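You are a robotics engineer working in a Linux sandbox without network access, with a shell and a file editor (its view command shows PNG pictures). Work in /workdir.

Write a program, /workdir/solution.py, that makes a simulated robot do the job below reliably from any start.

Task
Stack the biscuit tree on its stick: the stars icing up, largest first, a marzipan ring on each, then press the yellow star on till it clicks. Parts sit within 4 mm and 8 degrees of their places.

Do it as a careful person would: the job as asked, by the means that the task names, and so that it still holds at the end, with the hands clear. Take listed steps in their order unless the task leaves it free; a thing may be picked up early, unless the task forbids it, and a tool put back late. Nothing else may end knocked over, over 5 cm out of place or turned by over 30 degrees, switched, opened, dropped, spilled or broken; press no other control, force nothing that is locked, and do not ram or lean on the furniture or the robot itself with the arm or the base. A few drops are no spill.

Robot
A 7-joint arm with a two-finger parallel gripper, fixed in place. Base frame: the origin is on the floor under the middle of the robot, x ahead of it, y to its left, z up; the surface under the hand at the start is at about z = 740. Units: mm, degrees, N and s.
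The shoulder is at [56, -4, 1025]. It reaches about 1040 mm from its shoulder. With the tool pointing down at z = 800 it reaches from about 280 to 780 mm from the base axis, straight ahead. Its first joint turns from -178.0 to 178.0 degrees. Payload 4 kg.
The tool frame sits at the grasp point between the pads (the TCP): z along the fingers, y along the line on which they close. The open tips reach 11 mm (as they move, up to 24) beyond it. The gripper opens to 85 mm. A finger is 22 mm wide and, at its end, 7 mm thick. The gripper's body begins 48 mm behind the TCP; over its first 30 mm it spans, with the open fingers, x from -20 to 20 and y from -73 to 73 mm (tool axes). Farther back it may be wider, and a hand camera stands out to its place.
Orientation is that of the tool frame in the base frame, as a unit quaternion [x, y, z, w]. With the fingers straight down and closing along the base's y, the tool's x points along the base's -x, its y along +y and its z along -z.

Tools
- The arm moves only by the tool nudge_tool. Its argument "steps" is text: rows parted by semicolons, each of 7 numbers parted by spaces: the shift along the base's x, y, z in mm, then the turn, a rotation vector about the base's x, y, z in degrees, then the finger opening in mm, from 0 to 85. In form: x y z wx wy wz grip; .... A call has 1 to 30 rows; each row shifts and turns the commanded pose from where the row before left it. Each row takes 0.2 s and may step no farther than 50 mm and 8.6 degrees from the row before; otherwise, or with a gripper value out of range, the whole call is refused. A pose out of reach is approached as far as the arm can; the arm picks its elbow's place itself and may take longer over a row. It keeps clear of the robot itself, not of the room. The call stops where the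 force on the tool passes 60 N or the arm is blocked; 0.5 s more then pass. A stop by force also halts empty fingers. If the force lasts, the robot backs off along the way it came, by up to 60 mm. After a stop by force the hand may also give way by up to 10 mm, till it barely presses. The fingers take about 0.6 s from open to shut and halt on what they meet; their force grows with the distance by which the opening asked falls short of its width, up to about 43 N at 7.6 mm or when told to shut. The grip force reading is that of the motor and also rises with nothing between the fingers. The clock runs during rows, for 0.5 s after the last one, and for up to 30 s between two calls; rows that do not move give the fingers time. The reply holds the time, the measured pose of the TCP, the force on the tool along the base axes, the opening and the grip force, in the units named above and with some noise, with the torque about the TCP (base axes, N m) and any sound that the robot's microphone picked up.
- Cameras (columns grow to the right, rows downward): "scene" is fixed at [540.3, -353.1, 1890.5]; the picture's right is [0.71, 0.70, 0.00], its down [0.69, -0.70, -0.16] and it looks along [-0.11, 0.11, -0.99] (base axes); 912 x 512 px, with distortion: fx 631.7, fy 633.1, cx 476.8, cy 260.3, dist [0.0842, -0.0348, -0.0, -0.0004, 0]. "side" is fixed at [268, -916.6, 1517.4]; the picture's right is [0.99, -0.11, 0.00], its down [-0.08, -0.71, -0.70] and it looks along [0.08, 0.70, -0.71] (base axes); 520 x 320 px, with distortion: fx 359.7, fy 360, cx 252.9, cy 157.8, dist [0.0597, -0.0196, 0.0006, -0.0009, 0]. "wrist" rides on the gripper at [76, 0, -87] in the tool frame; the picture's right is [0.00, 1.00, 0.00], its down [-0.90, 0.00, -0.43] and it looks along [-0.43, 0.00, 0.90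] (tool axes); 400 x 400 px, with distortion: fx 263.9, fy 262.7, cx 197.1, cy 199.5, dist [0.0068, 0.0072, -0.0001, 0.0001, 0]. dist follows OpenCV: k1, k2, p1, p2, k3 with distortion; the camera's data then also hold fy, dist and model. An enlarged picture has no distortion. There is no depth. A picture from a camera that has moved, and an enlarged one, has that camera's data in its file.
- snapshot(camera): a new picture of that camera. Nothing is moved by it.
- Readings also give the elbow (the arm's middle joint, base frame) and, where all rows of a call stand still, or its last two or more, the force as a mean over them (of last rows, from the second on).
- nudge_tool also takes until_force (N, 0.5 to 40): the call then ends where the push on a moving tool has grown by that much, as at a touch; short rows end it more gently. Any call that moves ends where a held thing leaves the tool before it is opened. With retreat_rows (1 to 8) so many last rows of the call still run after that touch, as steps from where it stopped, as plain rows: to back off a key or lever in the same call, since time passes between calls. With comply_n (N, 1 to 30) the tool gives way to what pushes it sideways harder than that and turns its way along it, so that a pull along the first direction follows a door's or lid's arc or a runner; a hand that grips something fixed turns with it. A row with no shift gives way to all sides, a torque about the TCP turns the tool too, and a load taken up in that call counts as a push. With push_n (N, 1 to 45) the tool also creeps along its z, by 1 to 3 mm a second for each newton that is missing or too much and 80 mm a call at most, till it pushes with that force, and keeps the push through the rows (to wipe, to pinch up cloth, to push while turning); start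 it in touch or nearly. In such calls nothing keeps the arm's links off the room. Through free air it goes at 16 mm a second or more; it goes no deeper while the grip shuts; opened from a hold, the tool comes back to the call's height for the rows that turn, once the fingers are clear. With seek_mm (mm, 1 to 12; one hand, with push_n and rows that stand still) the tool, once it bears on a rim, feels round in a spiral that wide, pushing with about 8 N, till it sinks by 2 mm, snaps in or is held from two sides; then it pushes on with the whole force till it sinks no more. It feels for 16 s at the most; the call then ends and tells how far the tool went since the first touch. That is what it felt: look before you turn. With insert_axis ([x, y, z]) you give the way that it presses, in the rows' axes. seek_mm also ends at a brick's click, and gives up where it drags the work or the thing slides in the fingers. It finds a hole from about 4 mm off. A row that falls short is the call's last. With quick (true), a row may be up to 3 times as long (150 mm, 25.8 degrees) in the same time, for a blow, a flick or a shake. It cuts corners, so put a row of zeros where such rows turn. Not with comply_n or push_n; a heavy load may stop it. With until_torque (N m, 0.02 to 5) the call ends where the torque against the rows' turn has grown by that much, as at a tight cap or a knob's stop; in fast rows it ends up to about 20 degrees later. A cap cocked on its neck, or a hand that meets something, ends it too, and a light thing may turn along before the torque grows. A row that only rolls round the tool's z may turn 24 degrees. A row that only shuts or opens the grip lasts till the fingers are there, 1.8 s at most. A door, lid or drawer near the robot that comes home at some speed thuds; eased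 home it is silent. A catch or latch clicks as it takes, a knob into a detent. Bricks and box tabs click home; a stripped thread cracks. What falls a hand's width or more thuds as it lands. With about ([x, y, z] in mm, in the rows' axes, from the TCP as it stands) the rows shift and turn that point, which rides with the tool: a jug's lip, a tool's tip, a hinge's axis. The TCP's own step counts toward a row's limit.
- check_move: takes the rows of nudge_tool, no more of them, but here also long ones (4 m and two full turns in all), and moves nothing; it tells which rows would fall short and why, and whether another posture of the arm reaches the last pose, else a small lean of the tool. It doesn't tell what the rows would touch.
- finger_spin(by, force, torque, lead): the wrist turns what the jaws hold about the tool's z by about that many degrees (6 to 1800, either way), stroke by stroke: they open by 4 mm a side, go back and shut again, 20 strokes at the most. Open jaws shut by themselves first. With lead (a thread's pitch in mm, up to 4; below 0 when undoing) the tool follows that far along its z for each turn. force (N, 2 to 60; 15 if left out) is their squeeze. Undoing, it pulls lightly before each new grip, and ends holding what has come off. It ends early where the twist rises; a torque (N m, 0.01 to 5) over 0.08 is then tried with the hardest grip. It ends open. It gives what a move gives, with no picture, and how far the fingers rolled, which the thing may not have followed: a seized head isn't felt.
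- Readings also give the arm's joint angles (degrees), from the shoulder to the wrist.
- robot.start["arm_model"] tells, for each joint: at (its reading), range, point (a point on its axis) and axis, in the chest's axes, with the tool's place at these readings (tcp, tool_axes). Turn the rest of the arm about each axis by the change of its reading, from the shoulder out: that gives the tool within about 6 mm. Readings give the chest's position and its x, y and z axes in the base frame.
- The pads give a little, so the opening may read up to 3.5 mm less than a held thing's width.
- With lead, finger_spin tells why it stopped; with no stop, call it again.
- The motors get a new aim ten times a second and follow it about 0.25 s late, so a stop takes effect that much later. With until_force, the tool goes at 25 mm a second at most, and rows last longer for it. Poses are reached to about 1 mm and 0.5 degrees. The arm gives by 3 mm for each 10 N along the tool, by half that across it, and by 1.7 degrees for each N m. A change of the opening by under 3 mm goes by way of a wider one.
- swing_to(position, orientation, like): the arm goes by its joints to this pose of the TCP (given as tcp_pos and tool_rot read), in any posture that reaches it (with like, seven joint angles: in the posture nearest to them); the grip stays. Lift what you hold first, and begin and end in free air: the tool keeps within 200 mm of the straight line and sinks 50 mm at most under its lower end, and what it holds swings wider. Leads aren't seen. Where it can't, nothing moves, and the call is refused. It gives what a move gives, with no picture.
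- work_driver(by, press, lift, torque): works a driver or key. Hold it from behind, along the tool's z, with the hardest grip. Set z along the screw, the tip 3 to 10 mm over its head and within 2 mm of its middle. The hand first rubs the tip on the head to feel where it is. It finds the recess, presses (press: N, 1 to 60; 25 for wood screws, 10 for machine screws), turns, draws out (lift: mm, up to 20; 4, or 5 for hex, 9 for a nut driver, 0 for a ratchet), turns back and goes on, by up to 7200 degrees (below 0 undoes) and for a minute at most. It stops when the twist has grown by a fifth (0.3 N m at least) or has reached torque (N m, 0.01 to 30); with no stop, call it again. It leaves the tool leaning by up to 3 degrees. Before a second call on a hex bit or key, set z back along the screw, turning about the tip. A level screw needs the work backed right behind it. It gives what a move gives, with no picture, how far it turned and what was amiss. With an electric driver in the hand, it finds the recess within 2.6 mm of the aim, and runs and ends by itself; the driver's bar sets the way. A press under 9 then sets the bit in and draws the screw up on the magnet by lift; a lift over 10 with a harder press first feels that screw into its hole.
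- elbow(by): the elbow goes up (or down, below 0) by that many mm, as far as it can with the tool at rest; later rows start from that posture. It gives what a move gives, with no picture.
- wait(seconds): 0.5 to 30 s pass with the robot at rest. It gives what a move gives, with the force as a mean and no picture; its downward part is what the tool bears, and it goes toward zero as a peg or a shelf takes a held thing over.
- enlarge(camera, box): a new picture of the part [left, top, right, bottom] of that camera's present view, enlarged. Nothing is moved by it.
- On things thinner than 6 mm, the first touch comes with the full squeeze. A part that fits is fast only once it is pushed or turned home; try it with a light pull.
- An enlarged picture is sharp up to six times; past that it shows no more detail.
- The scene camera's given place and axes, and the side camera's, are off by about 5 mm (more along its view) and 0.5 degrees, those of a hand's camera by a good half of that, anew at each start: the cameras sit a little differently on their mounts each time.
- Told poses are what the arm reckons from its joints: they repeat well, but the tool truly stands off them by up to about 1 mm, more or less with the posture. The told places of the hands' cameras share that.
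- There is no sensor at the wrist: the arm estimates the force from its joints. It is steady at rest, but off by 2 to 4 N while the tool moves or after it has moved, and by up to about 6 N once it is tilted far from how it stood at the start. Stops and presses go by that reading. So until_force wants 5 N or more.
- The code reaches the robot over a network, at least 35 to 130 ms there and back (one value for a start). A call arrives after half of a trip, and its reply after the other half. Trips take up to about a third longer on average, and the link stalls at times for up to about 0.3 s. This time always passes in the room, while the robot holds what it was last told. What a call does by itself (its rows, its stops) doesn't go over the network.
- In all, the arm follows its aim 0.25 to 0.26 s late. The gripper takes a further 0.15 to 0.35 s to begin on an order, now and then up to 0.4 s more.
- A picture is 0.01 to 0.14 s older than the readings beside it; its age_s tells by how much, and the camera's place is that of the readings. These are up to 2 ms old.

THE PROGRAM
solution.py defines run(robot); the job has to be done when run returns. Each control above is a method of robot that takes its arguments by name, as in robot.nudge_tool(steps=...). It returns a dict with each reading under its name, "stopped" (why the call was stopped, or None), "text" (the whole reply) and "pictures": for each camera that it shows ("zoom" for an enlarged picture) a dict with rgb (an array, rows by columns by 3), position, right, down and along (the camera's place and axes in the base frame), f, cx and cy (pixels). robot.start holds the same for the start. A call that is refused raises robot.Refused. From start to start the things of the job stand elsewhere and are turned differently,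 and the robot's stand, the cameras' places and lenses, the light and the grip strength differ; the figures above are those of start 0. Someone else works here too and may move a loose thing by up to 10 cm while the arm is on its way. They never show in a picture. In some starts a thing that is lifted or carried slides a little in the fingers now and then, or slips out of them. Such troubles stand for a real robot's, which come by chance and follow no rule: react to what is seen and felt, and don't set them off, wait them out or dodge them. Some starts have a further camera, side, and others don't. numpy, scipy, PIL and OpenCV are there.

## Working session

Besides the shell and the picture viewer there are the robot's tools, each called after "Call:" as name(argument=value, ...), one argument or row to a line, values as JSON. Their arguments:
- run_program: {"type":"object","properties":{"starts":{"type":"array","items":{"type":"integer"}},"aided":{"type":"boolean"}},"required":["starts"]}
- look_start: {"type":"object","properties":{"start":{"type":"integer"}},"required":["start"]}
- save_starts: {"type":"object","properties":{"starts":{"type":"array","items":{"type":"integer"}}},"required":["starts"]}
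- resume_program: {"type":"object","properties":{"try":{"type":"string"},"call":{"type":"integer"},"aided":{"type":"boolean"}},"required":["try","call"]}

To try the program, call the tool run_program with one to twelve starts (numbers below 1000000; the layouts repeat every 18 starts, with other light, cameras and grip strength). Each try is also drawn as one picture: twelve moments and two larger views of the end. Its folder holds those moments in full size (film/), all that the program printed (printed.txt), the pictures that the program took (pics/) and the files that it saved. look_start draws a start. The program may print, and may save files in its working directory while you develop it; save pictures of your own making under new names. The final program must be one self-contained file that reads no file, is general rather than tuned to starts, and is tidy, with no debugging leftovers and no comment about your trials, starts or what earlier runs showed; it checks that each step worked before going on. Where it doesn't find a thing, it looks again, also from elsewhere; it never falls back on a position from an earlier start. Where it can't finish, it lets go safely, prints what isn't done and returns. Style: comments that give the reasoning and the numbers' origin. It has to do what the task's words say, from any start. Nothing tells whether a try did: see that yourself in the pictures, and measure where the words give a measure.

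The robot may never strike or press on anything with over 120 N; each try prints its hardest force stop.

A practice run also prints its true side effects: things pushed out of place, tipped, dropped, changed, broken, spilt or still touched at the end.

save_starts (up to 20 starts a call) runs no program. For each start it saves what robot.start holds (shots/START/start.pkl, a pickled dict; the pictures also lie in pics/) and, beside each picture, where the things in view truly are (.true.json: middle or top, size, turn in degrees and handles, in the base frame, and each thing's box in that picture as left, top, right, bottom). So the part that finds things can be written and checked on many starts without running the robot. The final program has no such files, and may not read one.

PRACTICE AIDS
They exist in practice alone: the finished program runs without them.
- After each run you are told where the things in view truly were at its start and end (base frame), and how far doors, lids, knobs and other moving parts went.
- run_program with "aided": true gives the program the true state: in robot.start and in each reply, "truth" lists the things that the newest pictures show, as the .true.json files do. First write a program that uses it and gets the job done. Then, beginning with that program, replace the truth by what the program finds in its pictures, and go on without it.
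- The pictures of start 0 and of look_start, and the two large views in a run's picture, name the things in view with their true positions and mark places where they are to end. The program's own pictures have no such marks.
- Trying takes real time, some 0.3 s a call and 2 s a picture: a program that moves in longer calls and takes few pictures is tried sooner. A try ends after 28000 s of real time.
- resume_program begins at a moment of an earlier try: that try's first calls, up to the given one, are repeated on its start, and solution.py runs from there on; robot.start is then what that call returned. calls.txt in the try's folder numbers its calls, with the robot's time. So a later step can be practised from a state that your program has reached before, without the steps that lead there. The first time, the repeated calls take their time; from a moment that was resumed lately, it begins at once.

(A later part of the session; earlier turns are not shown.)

```bash
cd /workdir && cat src/f_job.py
```

```text
# ---------------------------------------------------------------------------------------------- the job
# The fingers' force grows evenly with how far short of a part's width they are told to close, once the pads
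# have given, but it comes out up to 5 N harder than reckoned. Biscuits crack at about 21 N and marzipan keeps a
# dent from 7 N on, so the grip is raised stroke by stroke, and only till it is enough.
PAD_GIVE, FULL_SQUEEZE = 1.3, 7.6
STAR_FORCES = np.arange(11, 22, 1.5)
RING_SHORTFALLS = (1.6, 2.0, 2.4, 2.8, 3.3)     # a ring is so soft that these give 2 to 5 N with any gripper
SWING_HEIGHT = COUNTER + STICK_TOP + 80         # a swing may sink by 50 mm, and the fingertips hang 24 mm lower

# The hand's heading (from outward) and lean, the tip's distance, and how far right and down it is in the picture.
CALIBRATION_VIEWS = ((-50, 25, 300, 0, 0), (-50, 30, 160, 0, 0), (-100, 15, 160, 0.5, -0.2), (-100, 15, 160, -0.5, -0.2),
                     (180, 10, 160, 0, -0.5), (100, 15, 160, 0.5, -0.2), (100, 15, 160, -0.5, -0.2),
                     (50, 30, 160, 0, 0), (50, 0, 300, 0, 0))


class Job:
    def __init__(self, robot):
        self.robot, self.hand, self.room = robot, Hand(robot), Room()
        picture = robot.start["pictures"]["scene"]
        self.scene, self.scene_cast = View(picture, told_camera(picture)), (0, 0)
        self.aligned = False                     # whether the scene camera sees the stick's tip where it is known to be
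        self.hold = None                         # the tool's pose in the frame of the part that it carries
        self.clicked = False

    # ------------------------------------------------------------------ getting about
    def rise(self):
        """Go up clear of the stick."""
        self.hand.through([drawn_in(self.hand.aim.moved(UP * max(0, SWING_HEIGHT - self.hand.aim.p[2])))], step=40)

    def swing(self, goals):
        """Swing to the first of these poses that the arm finds a way to. Failing that, go there row by row."""
        self.rise()
        for goal in goals:
            try:
                return self.hand.swing(goal)
            except self.robot.Refused:
                continue
        if self.room.tip is None or not goals:
            raise Mishap("the arm finds no way there")
        return self.go(goals[0])

    def go(self, goal, part=None):
        """Take the hand, and the part in it, over everything to a pose."""
        held = self.hold.inv()(lathe([(part.size / 2, -part.height / 2), (0, -part.height / 2)], 12)) if part else np.zeros((0, 3))
        self.hand.move(*self.room.route(self.hand.aim, goal, self.hand.reading["grip_width"], held))

    def look_down_at(self, point, turned=0):
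        """Bring the camera over a place, as steeply as the arm allows; turned asks for another side."""
        now, options = joints_for(self.hand.aim), []
        outward = unit((point - SHOULDER) * [1, 1, 0])
        for slant in (0, 10, -10, 20, 30):
            for azimuth in range(0, 360, 20):
                R = turn(np.cross(outward, UP) * slant) @ leaning(azimuth, -25.5)
                goal = looking_at(point, R, 0)
                goal = looking_at(point, R, (SWING_HEIGHT - goal.p[2]) / np.cos(np.radians(slant)))
                wanted = np.r_[now[:6], wrap(turned) if turned else now[6] / 2]
                options.append((strain(goal) + abs(slant) / 8 + travel(joints_for(goal), wanted), goal))
        self.swing([goal for cost, goal in sorted(options, key=lambda option: option[0])[:12] if cost < np.inf])

    # ------------------------------------------------------------------ surveying
    def overview(self, points=None):
        """The scene camera's picture, or its part around these points enlarged, less what the arm hides."""
        if points is None:
            picture = self.robot.snapshot(camera="scene")["pictures"]["scene"]
        else:
            picture = self.robot.enlarge(camera="scene", box=self.scene.box(points))["pictures"]["zoom"]
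        view = View(picture, self.scene.camera, self.scene_cast)
        view.hide(arm_pieces(self.hand.measured(), self.hand.reading["elbow"], self.hand.reading["grip_width"]))
        return view

    def hides(self, tool, points, opening=FULL_OPEN):
        """The share of these points that the arm would hide from the scene camera."""
        q = joints_for(tool)
        elbow = SHOULDER + UPPER_ARM * (rz(q[0]) @ ry(q[1]))[:, 2]
        return self.scene.lookup(self.scene.paint(arm_pieces(tool, elbow, opening)), self.scene.project(points)).mean()

    def park(self, around):
        """Put the arm where it hides least of the counter around a place, and of the place itself."""
        grid, options = level_grid(around, 480, 20).reshape(-1, 3), []
        grid = grid[(norm(grid - around) < 480) & (grid[:, :2] @ unit(around[:2]) > 250)]
        for side in range(-75, 76, 25):
            heading = bearing(around) + side
            goal = Pose(leaning(heading + 180, 0), rz(heading) @ [400, 0, SWING_HEIGHT + 40])
            options.append((self.hides(goal, grid) + self.hides(goal, ball(around + 90 * UP, 100)) + abs(side) / 3000, goal))
        self.swing([goal for _, goal in sorted(options, key=lambda option: option[0])])

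    def follow_stand(self):
        self.room.follow_stand(self.overview(ball(self.room.stand(), BASE_RADIUS + 120)), 0.6)

    def find_stand(self):
        """Where the stand roughly is: from the scene camera, else from the hand camera on a sweep."""
        for heading in (None, 0, -45, 45, -90, 90):
            if heading is not None:
                self.look_down_at(rz(heading) @ [560, 0, COUNTER])
            for look in (self.overview, self.hand.look):
                stand = find_stand(look())
                if stand is not None:
                    return stand
        raise Mishap("the stand is nowhere to be seen")

    def calibrate(self, stand):
        """Find the hand camera's true mount, and the stick's tip, from views of that tip from all round."""
        hand, nominal = self.hand, Pose(CAMERA_R, CAMERA_P)
        rough, stick, sights = stand + STICK_TOP * UP, stick_shape(45), []
        self.room.tip = rough

        def misses(x):
            # The mount is off by about 3 mm and 0.3 degrees. Anew in each view, the arm is off by 0.4 mm
            # and the outline is swollen by half a pixel.
            mount, each = nominal @ Pose(turn(x[3:6]), x[:3]), x[9:].reshape(-1, 4)
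            errors = [x[:3] / 3, x[3:6] / 0.35, x[6:9] / [15, 15, 0.6], (each / [0.4, 0.4, 0.4, 0.5]).ravel()]
            for (view, edges), own in zip(sights, each):
                uv = view.project(stick[0][1][0] + rough + x[6:9] + own[:3], view.tool @ mount)
                errors.append((off_outline(uv, edges) - own[3]) * np.sqrt(30 / len(edges)))
            return np.concatenate(errors)

        outward = bearing(stand - SHOULDER)
        for side, lean, *place in CALIBRATION_VIEWS:
            goals = [looking_at(self.room.tip, leaning(outward + side, lean - less), *place) for less in (0, 10, 20)]
            goal = min(goals, key=lambda goal: strain(goal) > 2)
            if strain(goal) == np.inf:
                continue
            self.go(goal)
            view = hand.look(ball(self.room.tip - 8 * UP, 28))
            found, edges = find_tip(view, self.room.tip, spread(5, 0.4), 45)
            if found:
                sights.append((view, edges))
                x = least_squares(misses, np.zeros(9 + 4 * len(sights)), loss="soft_l1", f_scale=2).x
                hand.mount, self.room.tip = nominal @ Pose(turn(x[3:6]), x[:3]), rough + x[6:9]
        if len(sights) < 5:
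            raise Mishap("the stick's tip can't be made out")

    def survey(self):
        self.park(self.room.stand())
        self.take_stock(self.overview())

    def take_stock(self, view):
        for board in find_boards(view, self.room.stand()):
            if all(norm(board.p - known.p) > 15 for known in self.room.boards):
                self.room.boards = [known for known in self.room.boards if norm(board.p - known.p) > 150] + [board]
        self.room.note(view)

    def stand_from_above(self, near):
        """The Fit of the stand's base in the scene camera's picture, with the arm out of the way."""
        self.park(near)
        self.scene_cast = np.add(self.scene_cast, self.overview().grey_cast(near))
        view = self.overview(ball(near, BASE_RADIUS + 120))
        return fit(view, BASE_SHAPE, Pose(p=near), spread([60, 60, 8], 0.1), 110, slack=8)

    def align_scene(self, base):
        """Shift and tip the scene camera so that it sees the stand's base and tip just where the hand found them."""
        room = self.room
        self.scene.camera = self.scene.camera.moved(room.stand() - base.p)
        found, _ = find_tip(self.overview(ball(room.tip, 50)), room.tip, spread([4, 4, 0.1], 0.1), 60)
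        if found and found.match > 0.6 and norm(found.pose.p - room.tip) < 6:
            middle = room.stand() + BASE_HEIGHT * UP
            R = tipping(found.pose.p - middle, UP)
            self.scene.camera, self.aligned = Pose(R, middle - R @ middle) @ self.scene.camera, True

    def prepare(self):
        stand = self.find_stand()
        before = self.stand_from_above(stand)
        self.look_down_at(stand)
        view = self.hand.look()
        self.hand.cast = np.add(self.hand.cast, view.grey_cast(stand))
        close = find_stand(view)
        self.calibrate(stand if close is None else close)
        after = self.stand_from_above(stand)
        if norm((after.pose.p - before.pose.p)[:2]) > 2:
            raise Mishap("the stand was moved while it was measured")
        if after.match > 0.5:
            self.align_scene(after.pose)
        view = self.overview()
        self.room.clutter = find_clutter(view, self.room.stand())
        self.take_stock(view)

    def inspect(self, thing):
        """Look at a thing from above. Returns its Fit, or None if it isn't there or isn't what it seemed."""
        room = self.room
        self.look_down_at(thing.p, 100 * thing.failures)
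        view = self.hand.look()
        room.boards = [fit_board(view, board, 6)[0] for board in room.boards]
        room.note(view)
        if thing not in room.things:
            return None
        view = self.hand.look(ball(thing.p, thing.part.size / 2 + 24))
        result = measure(view, thing, room)
        if result is None:
            thing.failures += 1
            return None
        thing.part, found = result
        thing.checked, thing.strength = True, 1.0
        pose, cov = self.settled(thing.part, found, view)
        thing.p, thing.top = pose.p, 2 * pose.p[2] - lowest(thing.part, pose)
        return Fit(pose, cov, found.match)

    def likeliest(self, part):
        """The known thing that is most likely this part and has given least trouble."""
        def doubt(thing):
            if thing.part.kind != part.kind or thing.checked and thing.part.size != part.size:
                return np.inf
            return (abs(thing.part.size - part.size) / 11 + thing.failures / (1 + thing.checked) + 2 * (1 - thing.strength)
                    + 0.7 * thing.awkward + norm(thing.p - self.room.tip) / 1000)
        thing = min(self.room.things, key=doubt, default=None)
        return thing, doubt(thing) if thing else np.inf

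    def find(self, part):
        """The part as (Thing, Fit). Where it isn't known, survey anew, then sweep the counter with the hand camera."""
        outward = bearing(self.room.tip)
        sweep = [rz(outward + side) @ [radius, 0, COUNTER]
                 for radius, sides in ((450, (-60, -20, 20, 60)), (780, (50, 25, 0, -25, -50))) for side in sides]
        for patience, place in enumerate([None] + sweep + [None]):
            for _ in range(12):
                thing, doubt = self.likeliest(part)
                if doubt > 2 + patience / 2:
                    break
                found = self.inspect(thing)
                if found and thing.part.size == part.size:
                    self.room.missing = None
                    return thing, found
            self.room.missing = part
            if place is None:
                self.survey()
            else:
                self.look_down_at(place)
                self.room.note(self.hand.look())
        raise Mishap("it is nowhere to be seen")

    # ------------------------------------------------------------------ taking a part
    def settled(self, part, found, view):
        """A picture tells distance worst. So slide a part along the line of sight till it rests on something."""
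        pose, cov = found.pose, found.cov + spread([2, 2, 1.5], 2)
        axis = pose.R[:, 2] * np.sign(pose.R[2, 2])
        if angle_between(axis, UP) < 4:
            pose, cov = Pose(tipping(axis, UP) @ pose.R, pose.p), spread([1.2, 1.2, 0.7], [1, 1, 4])
        for floor in self.room.floors(view, pose.p) + [COUNTER, COUNTER + BOARD[2]]:
            if abs(lowest(part, pose) - floor) < 7:
                return resting(view, part, pose.R, pose.p, floor), cov
        return pose, cov + spread([0, 0, 6], 0)

    def squeeze(self, thing, width):
        """Close on the part. Short strokes of the fingers overshoot most, so each try starts from well apart."""
        hand, part = self.hand, thing.part
        # Held by its edge, the largest star sags at under 13 N; that goes down with the square of the size.
        enough, shortfalls = {"ring": (1.2, RING_SHORTFALLS), "topper": (8, [TOPPER_PLATE]),
                              "star": (np.interp(part.size, [75, 108], [8, 15 + min(thing.failures, 3) / 3]),
                                       PAD_GIVE + FULL_SQUEEZE * STAR_FORCES / hand.strength)}[part.kind]
        for short in shortfalls:
            force = hand.grip(width - short)
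            if abs(hand.reading["grip_width"] + 1 - width) > 4.5 or part != RING and not hand.holds():
                break
            if force > enough:
                return
            hand.grip(width + FINGER_ROOM)
        raise Mishap("the fingers didn't close on it properly")

    def reach_for(self, thing, found):
        """Plan a grasp, go over it and measure the part again from there. Returns the Grasp and the part's pose."""
        hand, part = self.hand, thing.part
        pose, cov, _ = found
        for _ in range(3):
            plan = plan_grasp(self.room, thing, pose)
            if part == RING and not thing.awkward and (plan is None or plan[0].cost > 20):
                thing.awkward = True             # it gets easier as its neighbours go and the tree grows
                return None
            if plan is None:
                raise Mishap("the hand has no room to take it")
            grasp, pose = plan
            planned = pose @ grasp.hold
            hand.opening = FULL_OPEN             # wide open, the fingers are out of the camera's way
            # As near as is safe, but high enough not to see a star edge-on.
< truncated lines 275-336 >
...     if best.match > 0.7:
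                break
            swung = view.tool @ Pose(ry(swing), (np.eye(3) - ry(swing)) @ [5, 0, 15]) @ self.hold.inv()
            cov = spread([6, 1.5, 6], [3, 12, 3], view.tool.R) if swing else spread([2, 2, 8], 0) + swings
            found = refit(view, part, swung, cov, 12)
            best = found if found.match > best.match + 0.1 else best
        if best.match < 0.45:
            raise Mishap("it can't be made out in the fingers")
        if part == RING and angle_between(best.pose.R[:, 2], guess.R[:, 2]) < 6:
            best = best._replace(pose=Pose(guess.R, best.pose.p))        # a ring's outline tells its tilt no better
        self.hold = best.pose.inv() @ view.tool
        view.hide([best.pose(piece) for piece in shape_of(part)[-1][1]])
        return view

    def has(self, part):
        """Whether the part is still in the fingers."""
        try:
            return self.hold is not None and (self.hand.holds() or self.sight(part) is not None)
        except Mishap:
            return False

    def held(self):
        """Where the middle of the part in the fingers is."""
        return (self.hand.measured() @ self.hold.inv()).p

    def lead(self):
        """The arm stops up to 1 mm beside its aim, and keeps 0.6 of that through the next short move."""
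        return 0.6 * np.clip(self.hand.aim.p - self.hand.measured().p, -1.5, 1.5) * [1, 1, 0]

    def level_hold(self, p):
        """The tool's pose that has the held part level, with its middle at p and its heading as it is."""
        R = self.hand.aim.R @ self.hold.R.T
        return Pose(tipping(R[:, 2], UP) @ R, p) @ self.hold

    def check_hold(self, part):
        if not can_seat(self.room, part, self.hold, self.hand.reading["grip_width"]):
            raise Mishap("it is held so that it can't go down the stick")

    def carry(self, part, high):
        """Bring the part level to high, turned so that the arm can lower it and the scene camera sees it."""
        now, width = joints_for(self.hand.aim), self.hand.reading["grip_width"]
        rim, options = high + lathe([(part.size / 2 + 3, 0)]), []
        for cost, yaw, joints in placings(self.room, self.hold, width, self.room.seat(part), high):
            tool = Pose(rz(yaw), high) @ self.hold
            options.append((cost + travel(now, joints) + 6 * ramp(self.hides(tool, rim, width), 0.4, 0.9), tool))
        if not options:
            raise Mishap("the arm can't put it there the way it is held")
        self.go(min(options, key=lambda option: option[0])[1], part)

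    def over_tip(self, part):
        """Hold the part over the stick, high enough to see both. Returns where its middle is as it meets the tip."""
        hand, room = self.hand, self.room
        self.follow_stand()
        for _ in range(5):
            self.check_hold(part)
            hover = room.tip + UP * (part.height / 2 + 0.35 * part.size + 6)
            self.carry(part, hover)
            # Measured in one picture, the part and the tip share the errors of the camera and the arm.
            found, _ = find_tip(self.sight(part), room.tip, spread(0.8, 0.1), min(40, room.bare()))
            if found and norm(found.pose.p - room.tip) < 2:
                tip = found.pose.p
            else:
                self.follow_stand()
                tip = room.tip
            if norm(turn_of(self.level_hold(hover).R @ hand.aim.R.T)) < 8 and norm((tip - hover)[:2]) < 4:
                return tip + UP * part.height / 2
        raise Mishap("it doesn't keep still over the stick")

    def aim_from_above(self, part, aim):
        """What the hand camera judges worst, the held part's distance, the scene camera sees to 0.3 mm."""
        if not self.aligned or part == TOPPER:   # the fingers hide the yellow star, and its socket guides it
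            return aim
        seen = self.hand.measured() @ self.hold.inv()
        view = self.overview(ball(seen.p, 62))
        found = refit(view, part, seen, spread([2, 2, 0.2], 0.5), 0, slack=3)
        shown = view.shows(view.project(seen(lathe([(0.4 * part.size, 0)])))).mean()
        better = np.r_[(self.room.tip + seen.p - found.pose.p)[:2], aim[2]]
        return better if found.match > 0.65 and shown > 0.35 and norm(better - aim) < 3.5 else aim

    def sinks(self, part, goal):
        """Lower the part to a place. Returns whether it went freely; if not, it gives in the fingers.

        It does so long before the arm feels anything, so this is checked with the camera."""
        before = self.hold
        free = self.hand.through([self.level_hold(goal)], step=5, until_force=7)
        self.sight(part)
        change = before @ self.hold.inv()
        # The tip's cone tilts a ring by up to 15 degrees as it guides it; a ring that has missed tilts by over 25.
        return free and change.p[2] < 0.8 and angle_between(change.R[:, 2], UP) < (16 if part == RING else 7)

    def enter(self, part):
        """Put the part's hole over the stick's tip. The hole has 0.8 mm of play, about what the arm lags."""
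        hand = self.hand
        for farther in (0, 0, -1, 1, -2, 2):     # after two misses the aim goes nearer and farther by turns
            start = self.over_tip(part)
            hand.move(self.level_hold(start + 11 * UP), self.level_hold(start + 6 * UP), step=9)
            self.sight(part)
            self.check_hold(part)
            start = self.aim_from_above(part, start) + farther * unit((start - hand.aim(CAMERA_P)) * [1, 1, 0])
            for height in (2.5, -1):
                hand.move(self.level_hold(start + self.lead() + height * UP))
            if self.sinks(part, start + self.lead() - 5.5 * UP):         # 2.5 mm past the tip's cone
                return
            hand.move(hand.aim.moved(20 * UP), step=6)
        raise Mishap("it doesn't go on the stick")

    def ease_down(self, part, end):
        """A star that is held by its edge tilts where it rubs, and would jam and crack. So go by checked stages."""
        axis, stride, setbacks = (self.held() + self.lead())[:2], 6, 0
        while self.held()[2] - stride > end + 4:
            self.check_hold(part)
            free = self.sinks(part, [*axis, self.held()[2] - stride])
            stride, setbacks = min(2 * stride, 20) if free else 3, setbacks + (not free)
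            if setbacks > 6:
                raise Mishap("it doesn't go down the stick")
            off = self.held()[:2] - axis
            axis = axis + unit(off) * max(0, norm(off) - 0.7)            # a threaded star shows where the stick is
        self.hand.through([self.level_hold([*axis, end])], step=5, until_force=7)

    def thread(self, part):
        hand = self.hand
        self.enter(part)
        end = self.room.seat(part)[2] + 1 + overhang(part, self.hold, hand.reading["grip_width"])
        if part in LARGE_STARS:
            self.ease_down(part, end)
        else:                                    # held by its middle, a part is levelled by the stick
            # Its lower face has been pushed towards the stick, and the hand follows that.
            aim = hand.aim.moved((hand.aim.R @ self.hold.R[2]) * [-1, -1, 0] * part.height / 2)
            hand.through([aim.moved(-2 * UP), aim.moved(UP * (end - self.held()[2]))], step=5, until_force=7)
        self.let_go()

    def press_on(self):
        hand = self.hand
        self.enter(TOPPER)
        home = hand.aim.moved(UP * (self.room.seat(TOPPER)[2] - self.held()[2]))
        # The arm gives, so each millimetre that it is sent too deep adds 1.5 to 3 N.
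        for depth in (0, 4, 8, 12):
            hand.through([home.moved(-depth * UP)], step=3)
            self.clicked = "snap" in hand.reading["text"] or "click" in hand.reading["text"]
            if self.clicked:
                hand.through([home.moved(-5 * UP)], step=3)
                hand.through([Pose(home.R, [*home.p[:2], hand.measured().p[2]])], step=3)
                return self.let_go()
        raise Mishap("it didn't click")

    def let_go(self):
        self.hand.grip(self.hand.reading["grip_width"] + FINGER_ROOM)
        self.hold = None
        self.hand.through([self.hand.aim.moved(30 * approach(self.hand.aim))], step=10)

    def sees_seated(self, part):
        """Whether the camera, from where it is, sees the part on its seat: within 4 mm and 8 degrees, right way up."""
        seat = self.room.seat(part)
        view = self.hand.look(ball(seat, part.size / 2 + 12))
        if part != TOPPER:
            view.hide([self.room.tip + stick_shape(self.room.bare() - part.height)[0][1][0] * [1.3, 1.3, 1]])
        yaws = {"ring": [0], "star": range(0, 60, 10), "topper": range(0, 180, 20)}[part.kind]
        best = best_of(refit(view, part, Pose(rz(yaw), seat), spread([1, 1, 2], [2, 2, 10]), 0) for yaw in yaws)
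        return best.match > 0.55 and norm(best.pose.p - seat) < 4 and angle_between(best.pose.R[:, 2], UP) < 8

    def is_seated(self, part):
        """Look at the part's seat from up to two sides, measuring first where the stick now stands."""
        hand, room, tried = self.hand, self.room, []
        hand.opening = FULL_OPEN
        for _ in range(2):
            self.follow_stand()
            goals = {side: looking_at((room.seat(part) + room.tip) / 2, leaning(side, 20), 200 + room.bare() / 2)
                     for side in range(0, 360, 20) if all(abs(wrap(side - other)) > 70 for other in tried)}
            tried.append(min(goals, key=lambda side: strain(goals[side]) + room.risk(goals[side], FULL_OPEN)
                             + travel(joints_for(hand.aim), joints_for(goals[side]))))
            self.go(goals[tried[-1]])
            if self.sees_seated(part):
                return True
        return False

    # ------------------------------------------------------------------ when something goes wrong
    def layings(self, part):
        """The ways to lay the held part down, as (what it then is, its turn), the most nearly level first.

        A star that is stood on its edge at up to 70 degrees still falls icing up: so an overturned one is righted."""
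        for laid, flip in [(part._replace(overturned=False), rx(180))] * part.overturned + [(part, np.eye(3))]:
            steeper = unit(np.cross(flip @ self.hold.R[:, 2], -UP))
            for tilt in range(0, 71, 10):
                yield laid, turn(steeper * tilt) @ flip

    def set_down(self, part):
        """Lay the held part on a free place."""
        hand, room, width = self.hand, self.room, self.hand.reading["grip_width"]
        middle = self.held()
        if norm((middle - room.tip)[:2]) < part.size / 2:
            hand.move(hand.aim.moved(UP * max(0, room.tip[2] + part.height + 15 - middle[2])), step=8)
        for laid, R in self.layings(part):
            hold = Pose(R) @ self.hold
            height = 0.5 - min(lowest(part, Pose(R)), hold(np.vstack(pad_pieces(width)))[:, 2].min())
            for place in room.free_places(middle)[:80:8]:
                low = place + height * UP
                ways = placings(room, hold, width, low, low + 50 * UP)
                if ways:
                    # Should the part end on its side, it is easiest to take if it lies across the arm's reach.
                    _, yaw, _ = min(ways, key=lambda way: way[0] + travel(joints_for(hand.aim), way[2])
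                                    + 5 * abs((rz(way[1]) @ R)[:2, 2] @ unit(place[:2])))
                    tool = Pose(rz(yaw), low) @ hold
                    # A large star may have come to hang. Brought down in an arc about its far point, it still lands flat.
                    span = unit((low - tool.p) * [1, 1, 0]) * part.size * (part in LARGE_STARS)
                    self.go(tool.moved(0.65 * span + max(norm(span), 50) * UP), part)
                    hand.through([tool.moved(0.12 * span + 45 * UP), tool], until_force=7)
                    room.things.append(Thing(laid, place + UP * part.height / 2, low[2] + height, 1.0))
                    room.things[-1].awkward = True
                    return self.let_go()
        raise Mishap("there is no place to lay it down")

    def free_hand(self, part):
        """Get the hand empty and clear of things. Returns whether a part that it carried is unaccounted for."""
        hand = self.hand
        for _ in range(3):
            if not self.has(part):
                break
            try:
                self.set_down(part)
                return False
            except Mishap as mishap:
                print(f"laying it down: {mishap}")
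        else:                                    # as a last resort, straight down to just over whatever is there
            points = hand.aim(hand_points(hand.reading["grip_width"])[0])
            hand.through([hand.aim.moved(UP * min(0, self.room.overlaps(points, [5])[0] + 6))], until_force=7)
        lost = self.hold is not None
        self.let_go()
        return lost

    # ------------------------------------------------------------------ the whole
    def add(self, part):
        """One try at putting the next part on. Returns whether it is seen to be on."""
        thing, found = self.find(part)
        try:
            plan = self.reach_for(thing, found)
            if plan is None:
                return False
            self.take(thing, *plan)
            if thing.part.overturned:
                self.set_down(thing.part)
                return False
            self.press_on() if part == TOPPER else self.thread(part)
            if self.sees_seated(part):
                return True
        except Mishap as mishap:
            print(f"{name_of(self.room.stacked)}: {mishap}")
            thing.failures += 1
            if not self.free_hand(thing.part):
                return False
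        # A part that left the fingers over the stick has slid to its seat. Otherwise it lies somewhere new.
        if self.is_seated(part) and (part != TOPPER or self.clicked):
            return True
        self.room.missing = part
        self.survey()
        return False

    def build(self):
        for tries_left in (2, 1, 0):
            try:
                self.prepare()
                break
            except Mishap:
                if not tries_left:
                    raise
        for part in TREE:
            if not any(self.add(part) for _ in range(12)):
                raise Mishap("every try failed")
            self.room.stacked += 1


def name_of(index):
    part = TREE[index]
    return {"star": f"the {part.size:.0f} mm star", "ring": f"ring {index // 2 + 1}", "topper": "the yellow star"}[part.kind]


def run(robot):
    job = Job(robot)
    try:
        job.build()
        print("The tree is stacked, and the yellow star has clicked on.")
    except (Mishap, robot.Refused) as reason:
        job.free_hand(TREE[job.room.stacked])
        print(f"Not on the tree: {', '.join(map(name_of, range(job.room.stacked, len(TREE))))}. Stopped because {reason}.")
    job.rise()
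```

```bash
cd /workdir && cat src/e_hand.py; cat show.sh ctx.sh; cat devwrap.py
```

```text
# ---------------------------------------------------------------------------------------------- the hand
class Mishap(Exception):
    """A step that didn't work, but may on another try."""


def tool_of(picture):
    """The hand camera's told place gives the tool's pose with more digits than the readings do."""
    return told_camera(picture) @ Pose(CAMERA_R, CAMERA_P).inv()


class Hand:
    """Moves and pictures. Rows are steps from the commanded pose, so that pose is kept here as the aim."""

    def __init__(self, robot):
        self.robot, self.reading = robot, robot.start
        self.aim, self.opening = self.measured(), FULL_OPEN
        self.mount, self.cast = Pose(CAMERA_R, CAMERA_P), (0, 0)
        self.lens = robot.start["pictures"]["wrist"]
        self.offset = tool_of(self.lens).p - self.aim.p
        self.strength = self.grip(0) / 0.8       # shut on each other, the fingers show 0.8 of their full force
        self.grip(FULL_OPEN)

    def measured(self):
        return Pose(Rotation.from_quat(self.reading["tool_rot"]).as_matrix(), self.reading["tcp_pos"])

    def follow(self, path, **options):
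        """Go through the poses, one a row. Returns whether the arm got to the end."""
        for first in range(0, len(path), 30):
            poses = [self.aim] + path[first:first + 30]
            rows = [[*(b.p - a.p), *turn_of(b.R @ a.R.T), self.opening] for a, b in zip(poses, poses[1:])]
            steps = ";".join(" ".join(f"{value:.3f}" for value in row) for row in rows)
            self.reading = self.robot.nudge_tool(steps=steps, **options)
            if self.reading["stopped"] or "out of reach" in self.reading["text"]:
                self.aim = self.measured()
                return False
            self.aim = poses[-1]
        return True

    def through(self, poses, step=24.0, **options):
        """Go in straight lines through the poses, by at most step mm and 7 degrees a row."""
        path = []
        for a, b in zip([self.aim] + poses, poses):
            shift, turning = b.p - a.p, turn_of(b.R @ a.R.T)
            count = int(np.ceil(max(norm(shift) / step, norm(turning) / 7) - 1e-3))
            path += [Pose(turn(turning * k / count) @ a.R, a.p + shift * k / count) for k in range(1, count + 1)]
        return self.follow(path, **options)

    def move(self, *poses, **options):
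        if not self.through(list(poses), **options):
            raise Mishap(f"a move was cut short ({self.reading['stopped'] or 'out of reach'})")

    def swing(self, goal):
        self.reading = self.robot.swing_to(position=goal.p.tolist(), like=joints_for(goal).tolist(),
                                           orientation=Rotation.from_matrix(goal.R).as_quat().tolist())
        self.aim = self.measured() if self.reading["stopped"] else goal
        if self.reading["stopped"]:
            raise Mishap(f"a swing was cut short ({self.reading['stopped']})")

    def grip(self, opening):
        """Set the opening and wait till the fingers rest, for they may start late. Returns their force."""
        self.opening = float(np.clip(opening, 0, FULL_OPEN))
        self.follow([self.aim])
        for _ in range(5):
            before = self.reading
            self.follow([self.aim])
            if abs(self.reading["grip_width"] - before["grip_width"]) < 0.5:
                break
        return (before["grasp_force"] + self.reading["grasp_force"]) / 2

    def holds(self):
        """Empty fingers at rest read 0.2 N at most, unless they are shut on each other."""
        return self.reading["grasp_force"] > 0.4 and self.reading["grip_width"] > 5

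    def look(self, points=None):
        """A view from the hand camera: the whole picture, or enlarged around these points."""
        if points is None:
            picture = self.robot.snapshot(camera="wrist")["pictures"]["wrist"]
        else:
            box = View(self.lens, self.aim @ self.mount).box(points)
            picture = self.robot.enlarge(camera="wrist", box=box)["pictures"]["zoom"]
        # The camera's told place stands off the readings by up to 1 mm, which changes slowly with the posture.
        self.offset += (tool_of(picture).p - self.measured().p - self.offset) / 3
        tool = tool_of(picture).moved(-self.offset)
        view = View(picture, tool @ self.mount, self.cast)
        view.tool = tool
        view.hide([tool(piece) for piece in finger_pieces(self.reading["grip_width"])])
        return view
#!/bin/sh
# show.sh RUN : the unusual events of a run
for f in /workdir/runs/$1/dev.txt; do echo "== $f"; grep -E 'MISHAP|REFUSED|!!|False|Traceback|Error|  File|set_down|free_hand| calibrate ' $f | grep -v " lag " | sed -E "s/\[[ 0-9-]{20,}\]//; s/  +/ /g; s/; the commanded pose is now the measured one//" | cut -c1-${2:-210}; done
#!/bin/sh
# ctx.sh RUN pattern before after [nth]
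n=$(grep -v " lag " /workdir/runs/$1/dev.txt | grep -nE "$2" | sed -n "${5:-1}p" | cut -d: -f1); echo "-- $1 line $n"
grep -v " lag " /workdir/runs/$1/dev.txt | sed -n "$((n-$3)),$((n+$4))p" | sed -E 's/(cream|green|yellow) n/n/; s/\[[ 0-9-]{20,}\]//; s/^ *[0-9]+ (#[0-9]+) +(\. )?/\1 /; s/; the commanded.*//; s/stopped in //; s/  +/ /g; s/\[ /[/g' | cut -c1-${W:-135}


# ======== development wrapper (not part of the final file)
import pickle as _pk, traceback as _tb, time as _time
np.set_printoptions(precision=1, suppress=True, linewidth=220)
_D = dict(truth=None, views=[], n=0, out=open('dev.txt', 'w'), job=None)
def _p(*a):
    j = _D['job']; print('%5.0f #%d' % (j.hand.reading['time'] if j else 0, _D['n']), *a, file=_D['out'], flush=True)
class _Robot:
    def __init__(s, r): s.r = r; s.start = r.start; s.Refused = r.Refused
    def __getattr__(s, name):
        def f(**kw):
            _D['n'] += 1
            try: r = getattr(s.r, name)(**kw)
            except s.r.Refused as e: _p('REFUSED', name, e); raise
            if r.get('pictures'): _D['truth'] = r.get('truth')
            if 'tcp_pos' in r:
                x = [l for l in r['text'].split('\n') if l.split(':')[0] not in ('time','tcp_pos','tool_rot','force','moment','grip_width','grasp_force','joint angles','elbow','chest position','chest axes',"joints allow a turn about the tool's z of") and 'mean' not in l]
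                _p('   .', name[:5], r['tcp_pos'], 'F', r['force'], 'g', r['grip_width'], r['grasp_force'], np.round(r['joint angles']).astype(int), '!!' * bool(x), *x)
            return r
        return f
_vi = View.__init__
def _vinit(s, picture, camera, cast=(0, 0)):
    _vi(s, picture, camera, cast); s._a = (picture, camera, cast); s._fits = []; s._truth = _D['truth']
View.__init__ = _vinit
_fit = fit
def fit(view, shape, guess, cov, search, slack=2.5):
    f = _fit(view, shape, guess, cov, search, slack); view._fits.append((shape, guess, cov, search, slack, f)); return f
_refit = refit
def refit(view, *a, **k):
    f = _refit(view, *a, **k); view._fits[-1] = view._fits[-1][:-1] + (f,); return f
def _keep(cls, name):
    g = getattr(cls, name)
    def f(s, *a, **k):
        v = g(s, *a, **k); v._name = '%d_%s_%d' % (len(_D['views']), _tb.extract_stack()[-2].name, _D['job'].room.stacked); _D['views'].append(v)
        for o in _D['views'][-6:-5]:
            if 'calib' not in o._name: o.colours = {}; o.rgb = o.redness = o.yellowness = None
        return v
    setattr(cls, name, f)
_keep(Hand, 'look'); _keep(Job, 'overview')
def _tell(v):
    o = [v._name]
    for col in dict.fromkeys(x[0][0][0] for x in v._fits):
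        fs = [x for x in v._fits if x[0][0][0] == col]; sh, g, _, _, _, f = max(fs, key=lambda x: x[-1].match)
        o.append('%s n%d m%.2f p%s d%s tilt%.1f' % (col, len(fs), f.match, f.pose.p, f.pose.p - g.p, angle_between(UP, f.pose.R[:, 2] * np.sign(f.pose.R[2, 2]))))
        T = [t for t in v._truth or [] if t['name'][:4] == dict(green='star', cream='marz', wood='tree', baked='star', red='tree').get(col, 'suga')]
        if T:
            c = [np.array(t['centre']) + [0, 0, 93 * (col == 'wood') - 94 * (col == 'red')] for t in T]; i = np.argmin(norm(np.array(c) - f.pose.p)); o.append('ERR%s t%d' % (f.pose.p - c[i], T[i]['tilt']))
    return ' '.join(o)
def _trace(name, after):
    g = getattr(Job, name)
    def f(s, *a, **k):
        try: r = g(s, *a, **k)
        except Mishap as e: _p('MISHAP', name, e, '|', _tell(_D['views'][-1])); raise
        _p(name, after(s, r, *a)); return r
    setattr(Job, name, f)
_last = lambda s, r, *a: _tell(_D['views'][-1])
for _n in ('inspect', 'reach_for', 'take', 'sight', 'over_tip'): _trace(_n, _last)
_trace('sees_seated', lambda s, r, *a: '%s %s' % (r, _tell(_D['views'][-1])))
_trace('calibrate', lambda s, r, *a: '%s %s tip %s\n%s' % (s.hand.mount.p - CAMERA_P, turn_of(CAMERA_R.T @ s.hand.mount.R).round(2).tolist(), s.room.tip, '\n'.join(_tell(v) for v in _D['views'] if 'calib' in v._name)))
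_trace('take_stock', lambda s, r, *a: '%d boards %d clutter ' % (len(s.room.boards), len(s.room.clutter)) + ' '.join('%s%d%s%.1f' % (t.part.kind[0], t.part.size, t.p[:2].astype(int), t.strength) for t in s.room.things))
for _n in ('free_hand', 'set_down', 'add'):
    if hasattr(Job, _n): _trace(_n, lambda s, r, *a: r)
_pg = plan_grasp
def plan_grasp(room, thing, pose, *a):
    r = _pg(room, thing, pose, *a)
    _p('plan', thing.part.kind, thing.part.size, r and 'cost %.1f lean %.0f width %.0f q%s' % (r[0].cost, angle_between(-UP, r[0].hold.R[:, 2]) * -np.sign(r[0].hold.R[2, 0]), r[0].width, joints_for(r[1] @ r[0].hold).round()))
    return r
_ji = Job.__init__
def _jinit(s, robot): _ji(s, robot); _D['job'] = s
Job.__init__ = _jinit
_run = run
def run(robot):
    t0 = _time.time(); c0 = _time.process_time()
    global print
    _print = print; print = lambda *a, **k: _print(*a, **k) if k else _p('PRINT', *a)
    try: _run(_Robot(robot))
    except Exception: _p(_tb.format_exc()); _print(_tb.format_exc()[-700:])
    P = lambda p: (p.R, p.p)
    _pk.dump([dict(name=v._name, picture=v._a[0], camera=P(v.camera), cast=v._a[2], tool=P(getattr(v, 'tool', Pose())), hidden=np.packbits(v.hidden), truth=v._truth,
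                   fits=[(sh, P(g), c, se, sl, P(f.pose), f.match) for sh, g, c, se, sl, f in v._fits]) for v in _D['views']], open('log.pkl', 'wb'))
    _print('stacked', _D['job'].room.stacked, 'real %.0f cpu %.0f' % (_time.time() - t0, _time.process_time() - c0))
def _B(s): a = unit((s.held() - s.hand.aim(CAMERA_P)) * [1, 1, 0]); return np.array([a, np.cross(UP, a), UP])
_f2 = lambda x: '[' + ' '.join('%.2f' % v for v in x) + ']'
_trace('aim_from_above', lambda s, r, part, aim: '%s%d corr%s wristtip%s %s' % (part.kind, part.size, _f2(_B(s) @ (r - aim)), _f2(_B(s) @ (aim - s.room.tip - UP * part.height / 2)), _tell(_D['views'][-1])))
_trace('align_scene', lambda s, r, b: '%s %s %s' % (s.aligned, s.room.stand() - b.p, _tell(_D['views'][-1])))
_trace('stand_from_above', _last)
_trace('follow_stand', lambda s, r: '%s %s' % (s.room.tip, _tell(_D['views'][-1])))
_sk = Job.sinks
def _sinks(s, part, goal):
    b = s.hold; r = _sk(s, part, goal); c = b @ s.hold.inv(); R = (s.hand.measured() @ b.inv()).R
    _p('sinks', r, part.kind + '%d' % part.size, 'z %.1f' % (goal[2] - s.room.tip[2] - part.height / 2), 'slid', _f2(_B(s) @ R @ c.p), 'tilt %.1f' % angle_between(c.R[:, 2], UP)); return r
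Job.sinks = _sinks
_fo = Hand.follow
def _follow(s, path, **k):
    r = _fo(s, path, **k)
    if r and _D['job'] and _D['job'].hold is not None: _p('      lag', _f2(s.aim.p - s.measured().p), _tb.extract_stack()[-4].name, _tb.extract_stack()[-3].name)
    return r
Hand.follow = _follow
```

```bash
cd /workdir && sed -n 270,340p src/f_job.py
```

```text
            grasp, pose = plan
            planned = pose @ grasp.hold
            hand.opening = FULL_OPEN             # wide open, the fingers are out of the camera's way
            # As near as is safe, but high enough not to see a star edge-on.
            height = next((height for height in (45, 75) if part.kind != "star"
                           or abs(unit(planned(CAMERA_P) + height * UP - pose.p) @ pose.R[:, 2]) > 0.35), 105)
            self.go(planned.moved(110 * UP))
            hand.move(planned.moved(height * UP))
            view = hand.look(ball(pose.p, part.size / 2 + 14))
            self.room.hide_before(view, thing)
            found = best_of(refit(view, part, pose, cov, search) for search in (0, 10))
            pose, shift = found.pose, found.pose.p - pose.p
            # Less of the outline has to show if it is just where it was expected.
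            if found.match < np.interp(norm(shift), [1, 3], [0.35, 0.5]) or shift @ np.linalg.solve(cov[:3, :3], shift) > 5 ** 2:
                thing.tried.append(planned.R)
                raise Mishap("it is no longer where it was")
            change = planned.inv() @ pose @ grasp.hold
            if norm(change.p) < 5 and norm(turn_of(change.R)) < 4:
                return grasp, pose
        raise Mishap("it doesn't lie still")

    def take(self, thing, grasp, pose):
        hand, tool = self.hand, pose @ grasp.hold
        thing.tried.append(tool.R)
        hand.grip(grasp.width + FINGER_ROOM)
        tool = tool.moved(UP * max(0, COUNTER + 0.8 - tool(np.vstack(pad_pieces(grasp.width)))[:, 2].min()))
        hand.move(tool.moved(25 * approach(tool)), tool, step=12, until_force=8)
        self.squeeze(thing, grasp.width)
        self.hold = pose.inv() @ hand.measured()
        self.room.things = [other for other in self.room.things if other is not thing and not other.part.overturned]
        hand.move(tool.moved(6 * approach(tool)), tool.moved(40 * UP), step=10)
        if len(thing.tried) < 3 and self.sags(thing.part):
            # Its far point is still near the ground, so going back lays it down as it was.
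            hand.through([tool], step=10, until_force=7)
            self.room.things.append(thing)
            self.let_go()
            raise Mishap("it sagged in the fingers")

    def sags(self, part):
        """Whether a large star that was gripped to go on the stick has swung down as it was lifted."""
        gripped = self.hold
        if part not in LARGE_STARS or not can_seat(self.room, part, gripped, self.hand.reading["grip_width"]):
            return False
        try:
            self.sight(part)
        except Mishap:
            return self.hand.holds()
        return angle_between(gripped.R[2], self.hold.R[2]) > 12

    # ------------------------------------------------------------------ putting it on
    def sight(self, part):
        """Measure anew how the part sits in the fingers. Returns the picture, which also shows the stick's tip."""
        hand = self.hand
        middle = (hand.aim @ self.hold.inv()).p
        near = [ball(self.room.tip - 8 * UP, 14)] if norm(self.room.tip - middle) < 80 else []
        view = hand.look(np.vstack([ball(middle, part.size / 2 + 8)] + near))
        guess = view.tool @ self.hold.inv()
        # The pads square a part; it can only slide down them and swing between them. Of the yellow star they
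        # show too little to tell a small swing, but they hold it hard.
        swings = spread(0, 0.3 if part == TOPPER else [1.5, 3, 1.5], view.tool.R)
        best = refit(view, part, guess, spread([1, 1, 2.5], 0) + swings, 0, slack=3.5)
        # Marzipan yields, so the force may fade though a ring is still held.
        if not hand.holds() and (part != RING or best.match <= 0.7):
            raise Mishap("it slipped out of the fingers")
        for swing in (0, -15, 15, -30, 30, -50, 50, -75, 75):
            if best.match > 0.7:
                break
            swung = view.tool @ Pose(ry(swing), (np.eye(3) - ry(swing)) @ [5, 0, 15]) @ self.hold.inv()
            cov = spread([6, 1.5, 6], [3, 12, 3], view.tool.R) if swing else spread([2, 2, 8], 0) + swings
            found = refit(view, part, swung, cov, 12)
            best = found if found.match > best.match + 0.1 else best
```

```bash
cd /workdir && W=170 ./ctx.sh 033_start47 crash 42 3
```

```text
-- 033_start47 line 86
#47 nudge [522.3, -10.3, 763.2] F [0.7, 0.0, -1.6] g 68.0 0.1 
#48 nudge [522.4, -10.3, 763.3] F [0.2, 0.5, -1.5] g 57.1 17.3 
#49 nudge [522.4, -10.3, 763.3] F [0.2, 0.3, -1.3] g 57.1 16.8 
#50 nudge [522.4, -10.6, 803.4] F [-0.4, 0.2, -1.3] g 57.1 17.2 
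#51 sight 20_sight_0 n1 m0.91 p[488.2 -39.9 785. ] d[-0.3 -0.6 0.3] tilt0.1
#51 take 20_sight_0 n1 m0.91 p[488.2 -39.9 785. ] d[-0.3 -0.6 0.3] tilt0.1
#52 follow_stand [579.8 -182.8 927.8] 21_follow_stand_0 red n1 m0.61 p[579.5 -183.5 739.8] d[-0.2 -0.7 -0. ] tilt0.1
#53 nudge [591.6, -139.3, 994.7] F [1.0, -0.3, -1.6] g 57.1 17.0 
#54 sight 22_sight_0 n1 m0.90 p[580. -183.5 976.2] d[-0.1 -0.5 -0.3] tilt0.3
#54 over_tip 22_sight_0 n1 m0.90 p[580. -183.5 976.2] d[-0.1 -0.5 -0.3] tilt0.3 wood n2 m0.85 p[579.8 -182.5 927.9] d[0. 0.3 0.1] tilt0.0
#55 nudge [592.0, -138.7, 957.1] F [0.7, -0.6, -1.1] g 57.1 17.1 
#56 sight 23_sight_0 n1 m0.92 p[579.9 -183.1 938.3] d[-0. -0.3 -0.2] tilt0.2
#57 aim_from_above star108 corr[0.87 -0.07 0.00] wristtip[-0.34 -0.01 0.11] 24_aim_from_above_0 n1 m0.97 p[580.2 -182.6 938.5] d[0.2 0.5 -0. ] tilt0.5
#58 nudge [592.1, -138.6, 954.2] F [0.5, -0.1, -1.0] g 57.1 16.9 
#59 nudge [591.4, -140.0, 950.9] F [1.5, -0.1, -0.7] g 57.1 16.8 
#60 nudge [592.0, -138.8, 946.4] F [0.2, 0.4, -1.1] g 57.1 17.1 
#61 sight 25_sight_0 n1 m0.90 p[580.1 -183.1 927.5] d[-0. -0.1 -0. ] tilt0.3
#61 sinks True star108 z -5.4 slid [0.10 0.01 -0.04] tilt 0.0
#62 nudge [591.9, -138.6, 940.5] F [0.3, 0.0, -0.3] g 57.1 17.2 
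#63 sight 26_sight_0 n1 m0.92 p[579.9 -183.1 921.6] d[0. 0. -0.] tilt0.3
#63 sinks True star108 z -11.0 slid [-0.01 0.01 -0.01] tilt 0.0
#64 nudge [591.9, -138.8, 928.6] F [0.6, 0.1, -0.1] g 57.1 16.6 
#65 sight 27_sight_0 n1 m0.89 p[580.1 -183. 909.9] d[-0. -0. -0.] tilt0.3
#65 sinks True star108 z -22.9 slid [0.04 -0.01 -0.01] tilt 0.0
#66 nudge [592.0, -139.0, 908.0] F [-0.1, -0.4, -0.6] g 56.8 16.7 
#67 sight 28_sight_0 n1 m0.88 p[579.8 -183.5 889.3] d[-0. -0.1 -0. ] tilt0.3
#67 sinks True star108 z -42.9 slid [0.10 -0.01 -0.04] tilt 0.0
#68 nudge [592.2, -138.7, 887.6] F [0.0, 0.4, -1.3] g 56.8 17.0 
#69 sight 29_sight_0 n1 m0.89 p[580.2 -183.2 868.8] d[0. 0.1 0. ] tilt0.3
#69 sinks True star108 z -63.5 slid [-0.07 -0.01 0.02] tilt 0.1
#70 nudge [592.4, -139.1, 867.2] F [-0.2, -1.0, 0.2] g 56.8 16.8 
#71 sight 30_sight_0 n1 m0.85 p[580.5 -183.5 848.3] d[0. 0.1 0. ] tilt0.3
#71 sinks True star108 z -83.9 slid [-0.09 0.01 0.04] tilt 0.0
#72 nudge [592.3, -139.5, 847.3] F [-0.7, -0.6, -2.1] g 56.8 17.2 
#73 sight 31_sight_0 n1 m0.84 p[580.3 -183.8 828.5] d[0. -0. -0.] tilt0.3
#73 sinks True star108 z -104.2 slid [0.02 0.00 -0.01] tilt 0.0
#74 nudge [592.0, -139.1, 826.8] F [-0.2, -0.2, -0.2] g 56.8 16.9 
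#75 sight 32_sight_0 n1 m0.86 p[580.2 -183.6 807.9] d[0. 0. 0.] tilt0.3
#75 sinks True star108 z -124.1 slid [-0.00 -0.00 0.00] tilt 0.1
#76 nudge [592.5, -139.4, 806.5] F [-0.5, -0.7, -0.6] g 56.8 16.8 
#77 sight 33_sight_0 n1 m0.86 p[580.7 -183.6 787.8] d[0. 0. -0.] tilt0.3
#77 sinks True star108 z -144.6 slid [-0.01 0.00 -0.01] tilt 0.0
#78 nudge [592.3, -139.2, 797.1] F [0.6, -0.8, -0.7] g 51.2 0.1 !! heard: crash row 4: the held thing left the tool
#79 nudge [592.2, -139.5, 796.9] F [0.9, -1.2, -0.3] g 62.4 0.1 
#80 nudge [592.2, -139.4, 796.8] F [0.6, -0.8, -0.4] g 62.4 0.3 
#81 nudge [592.2, -139.1, 827.0] F [-1.2, -1.4, -0.3] g 61.9 0.0 
```

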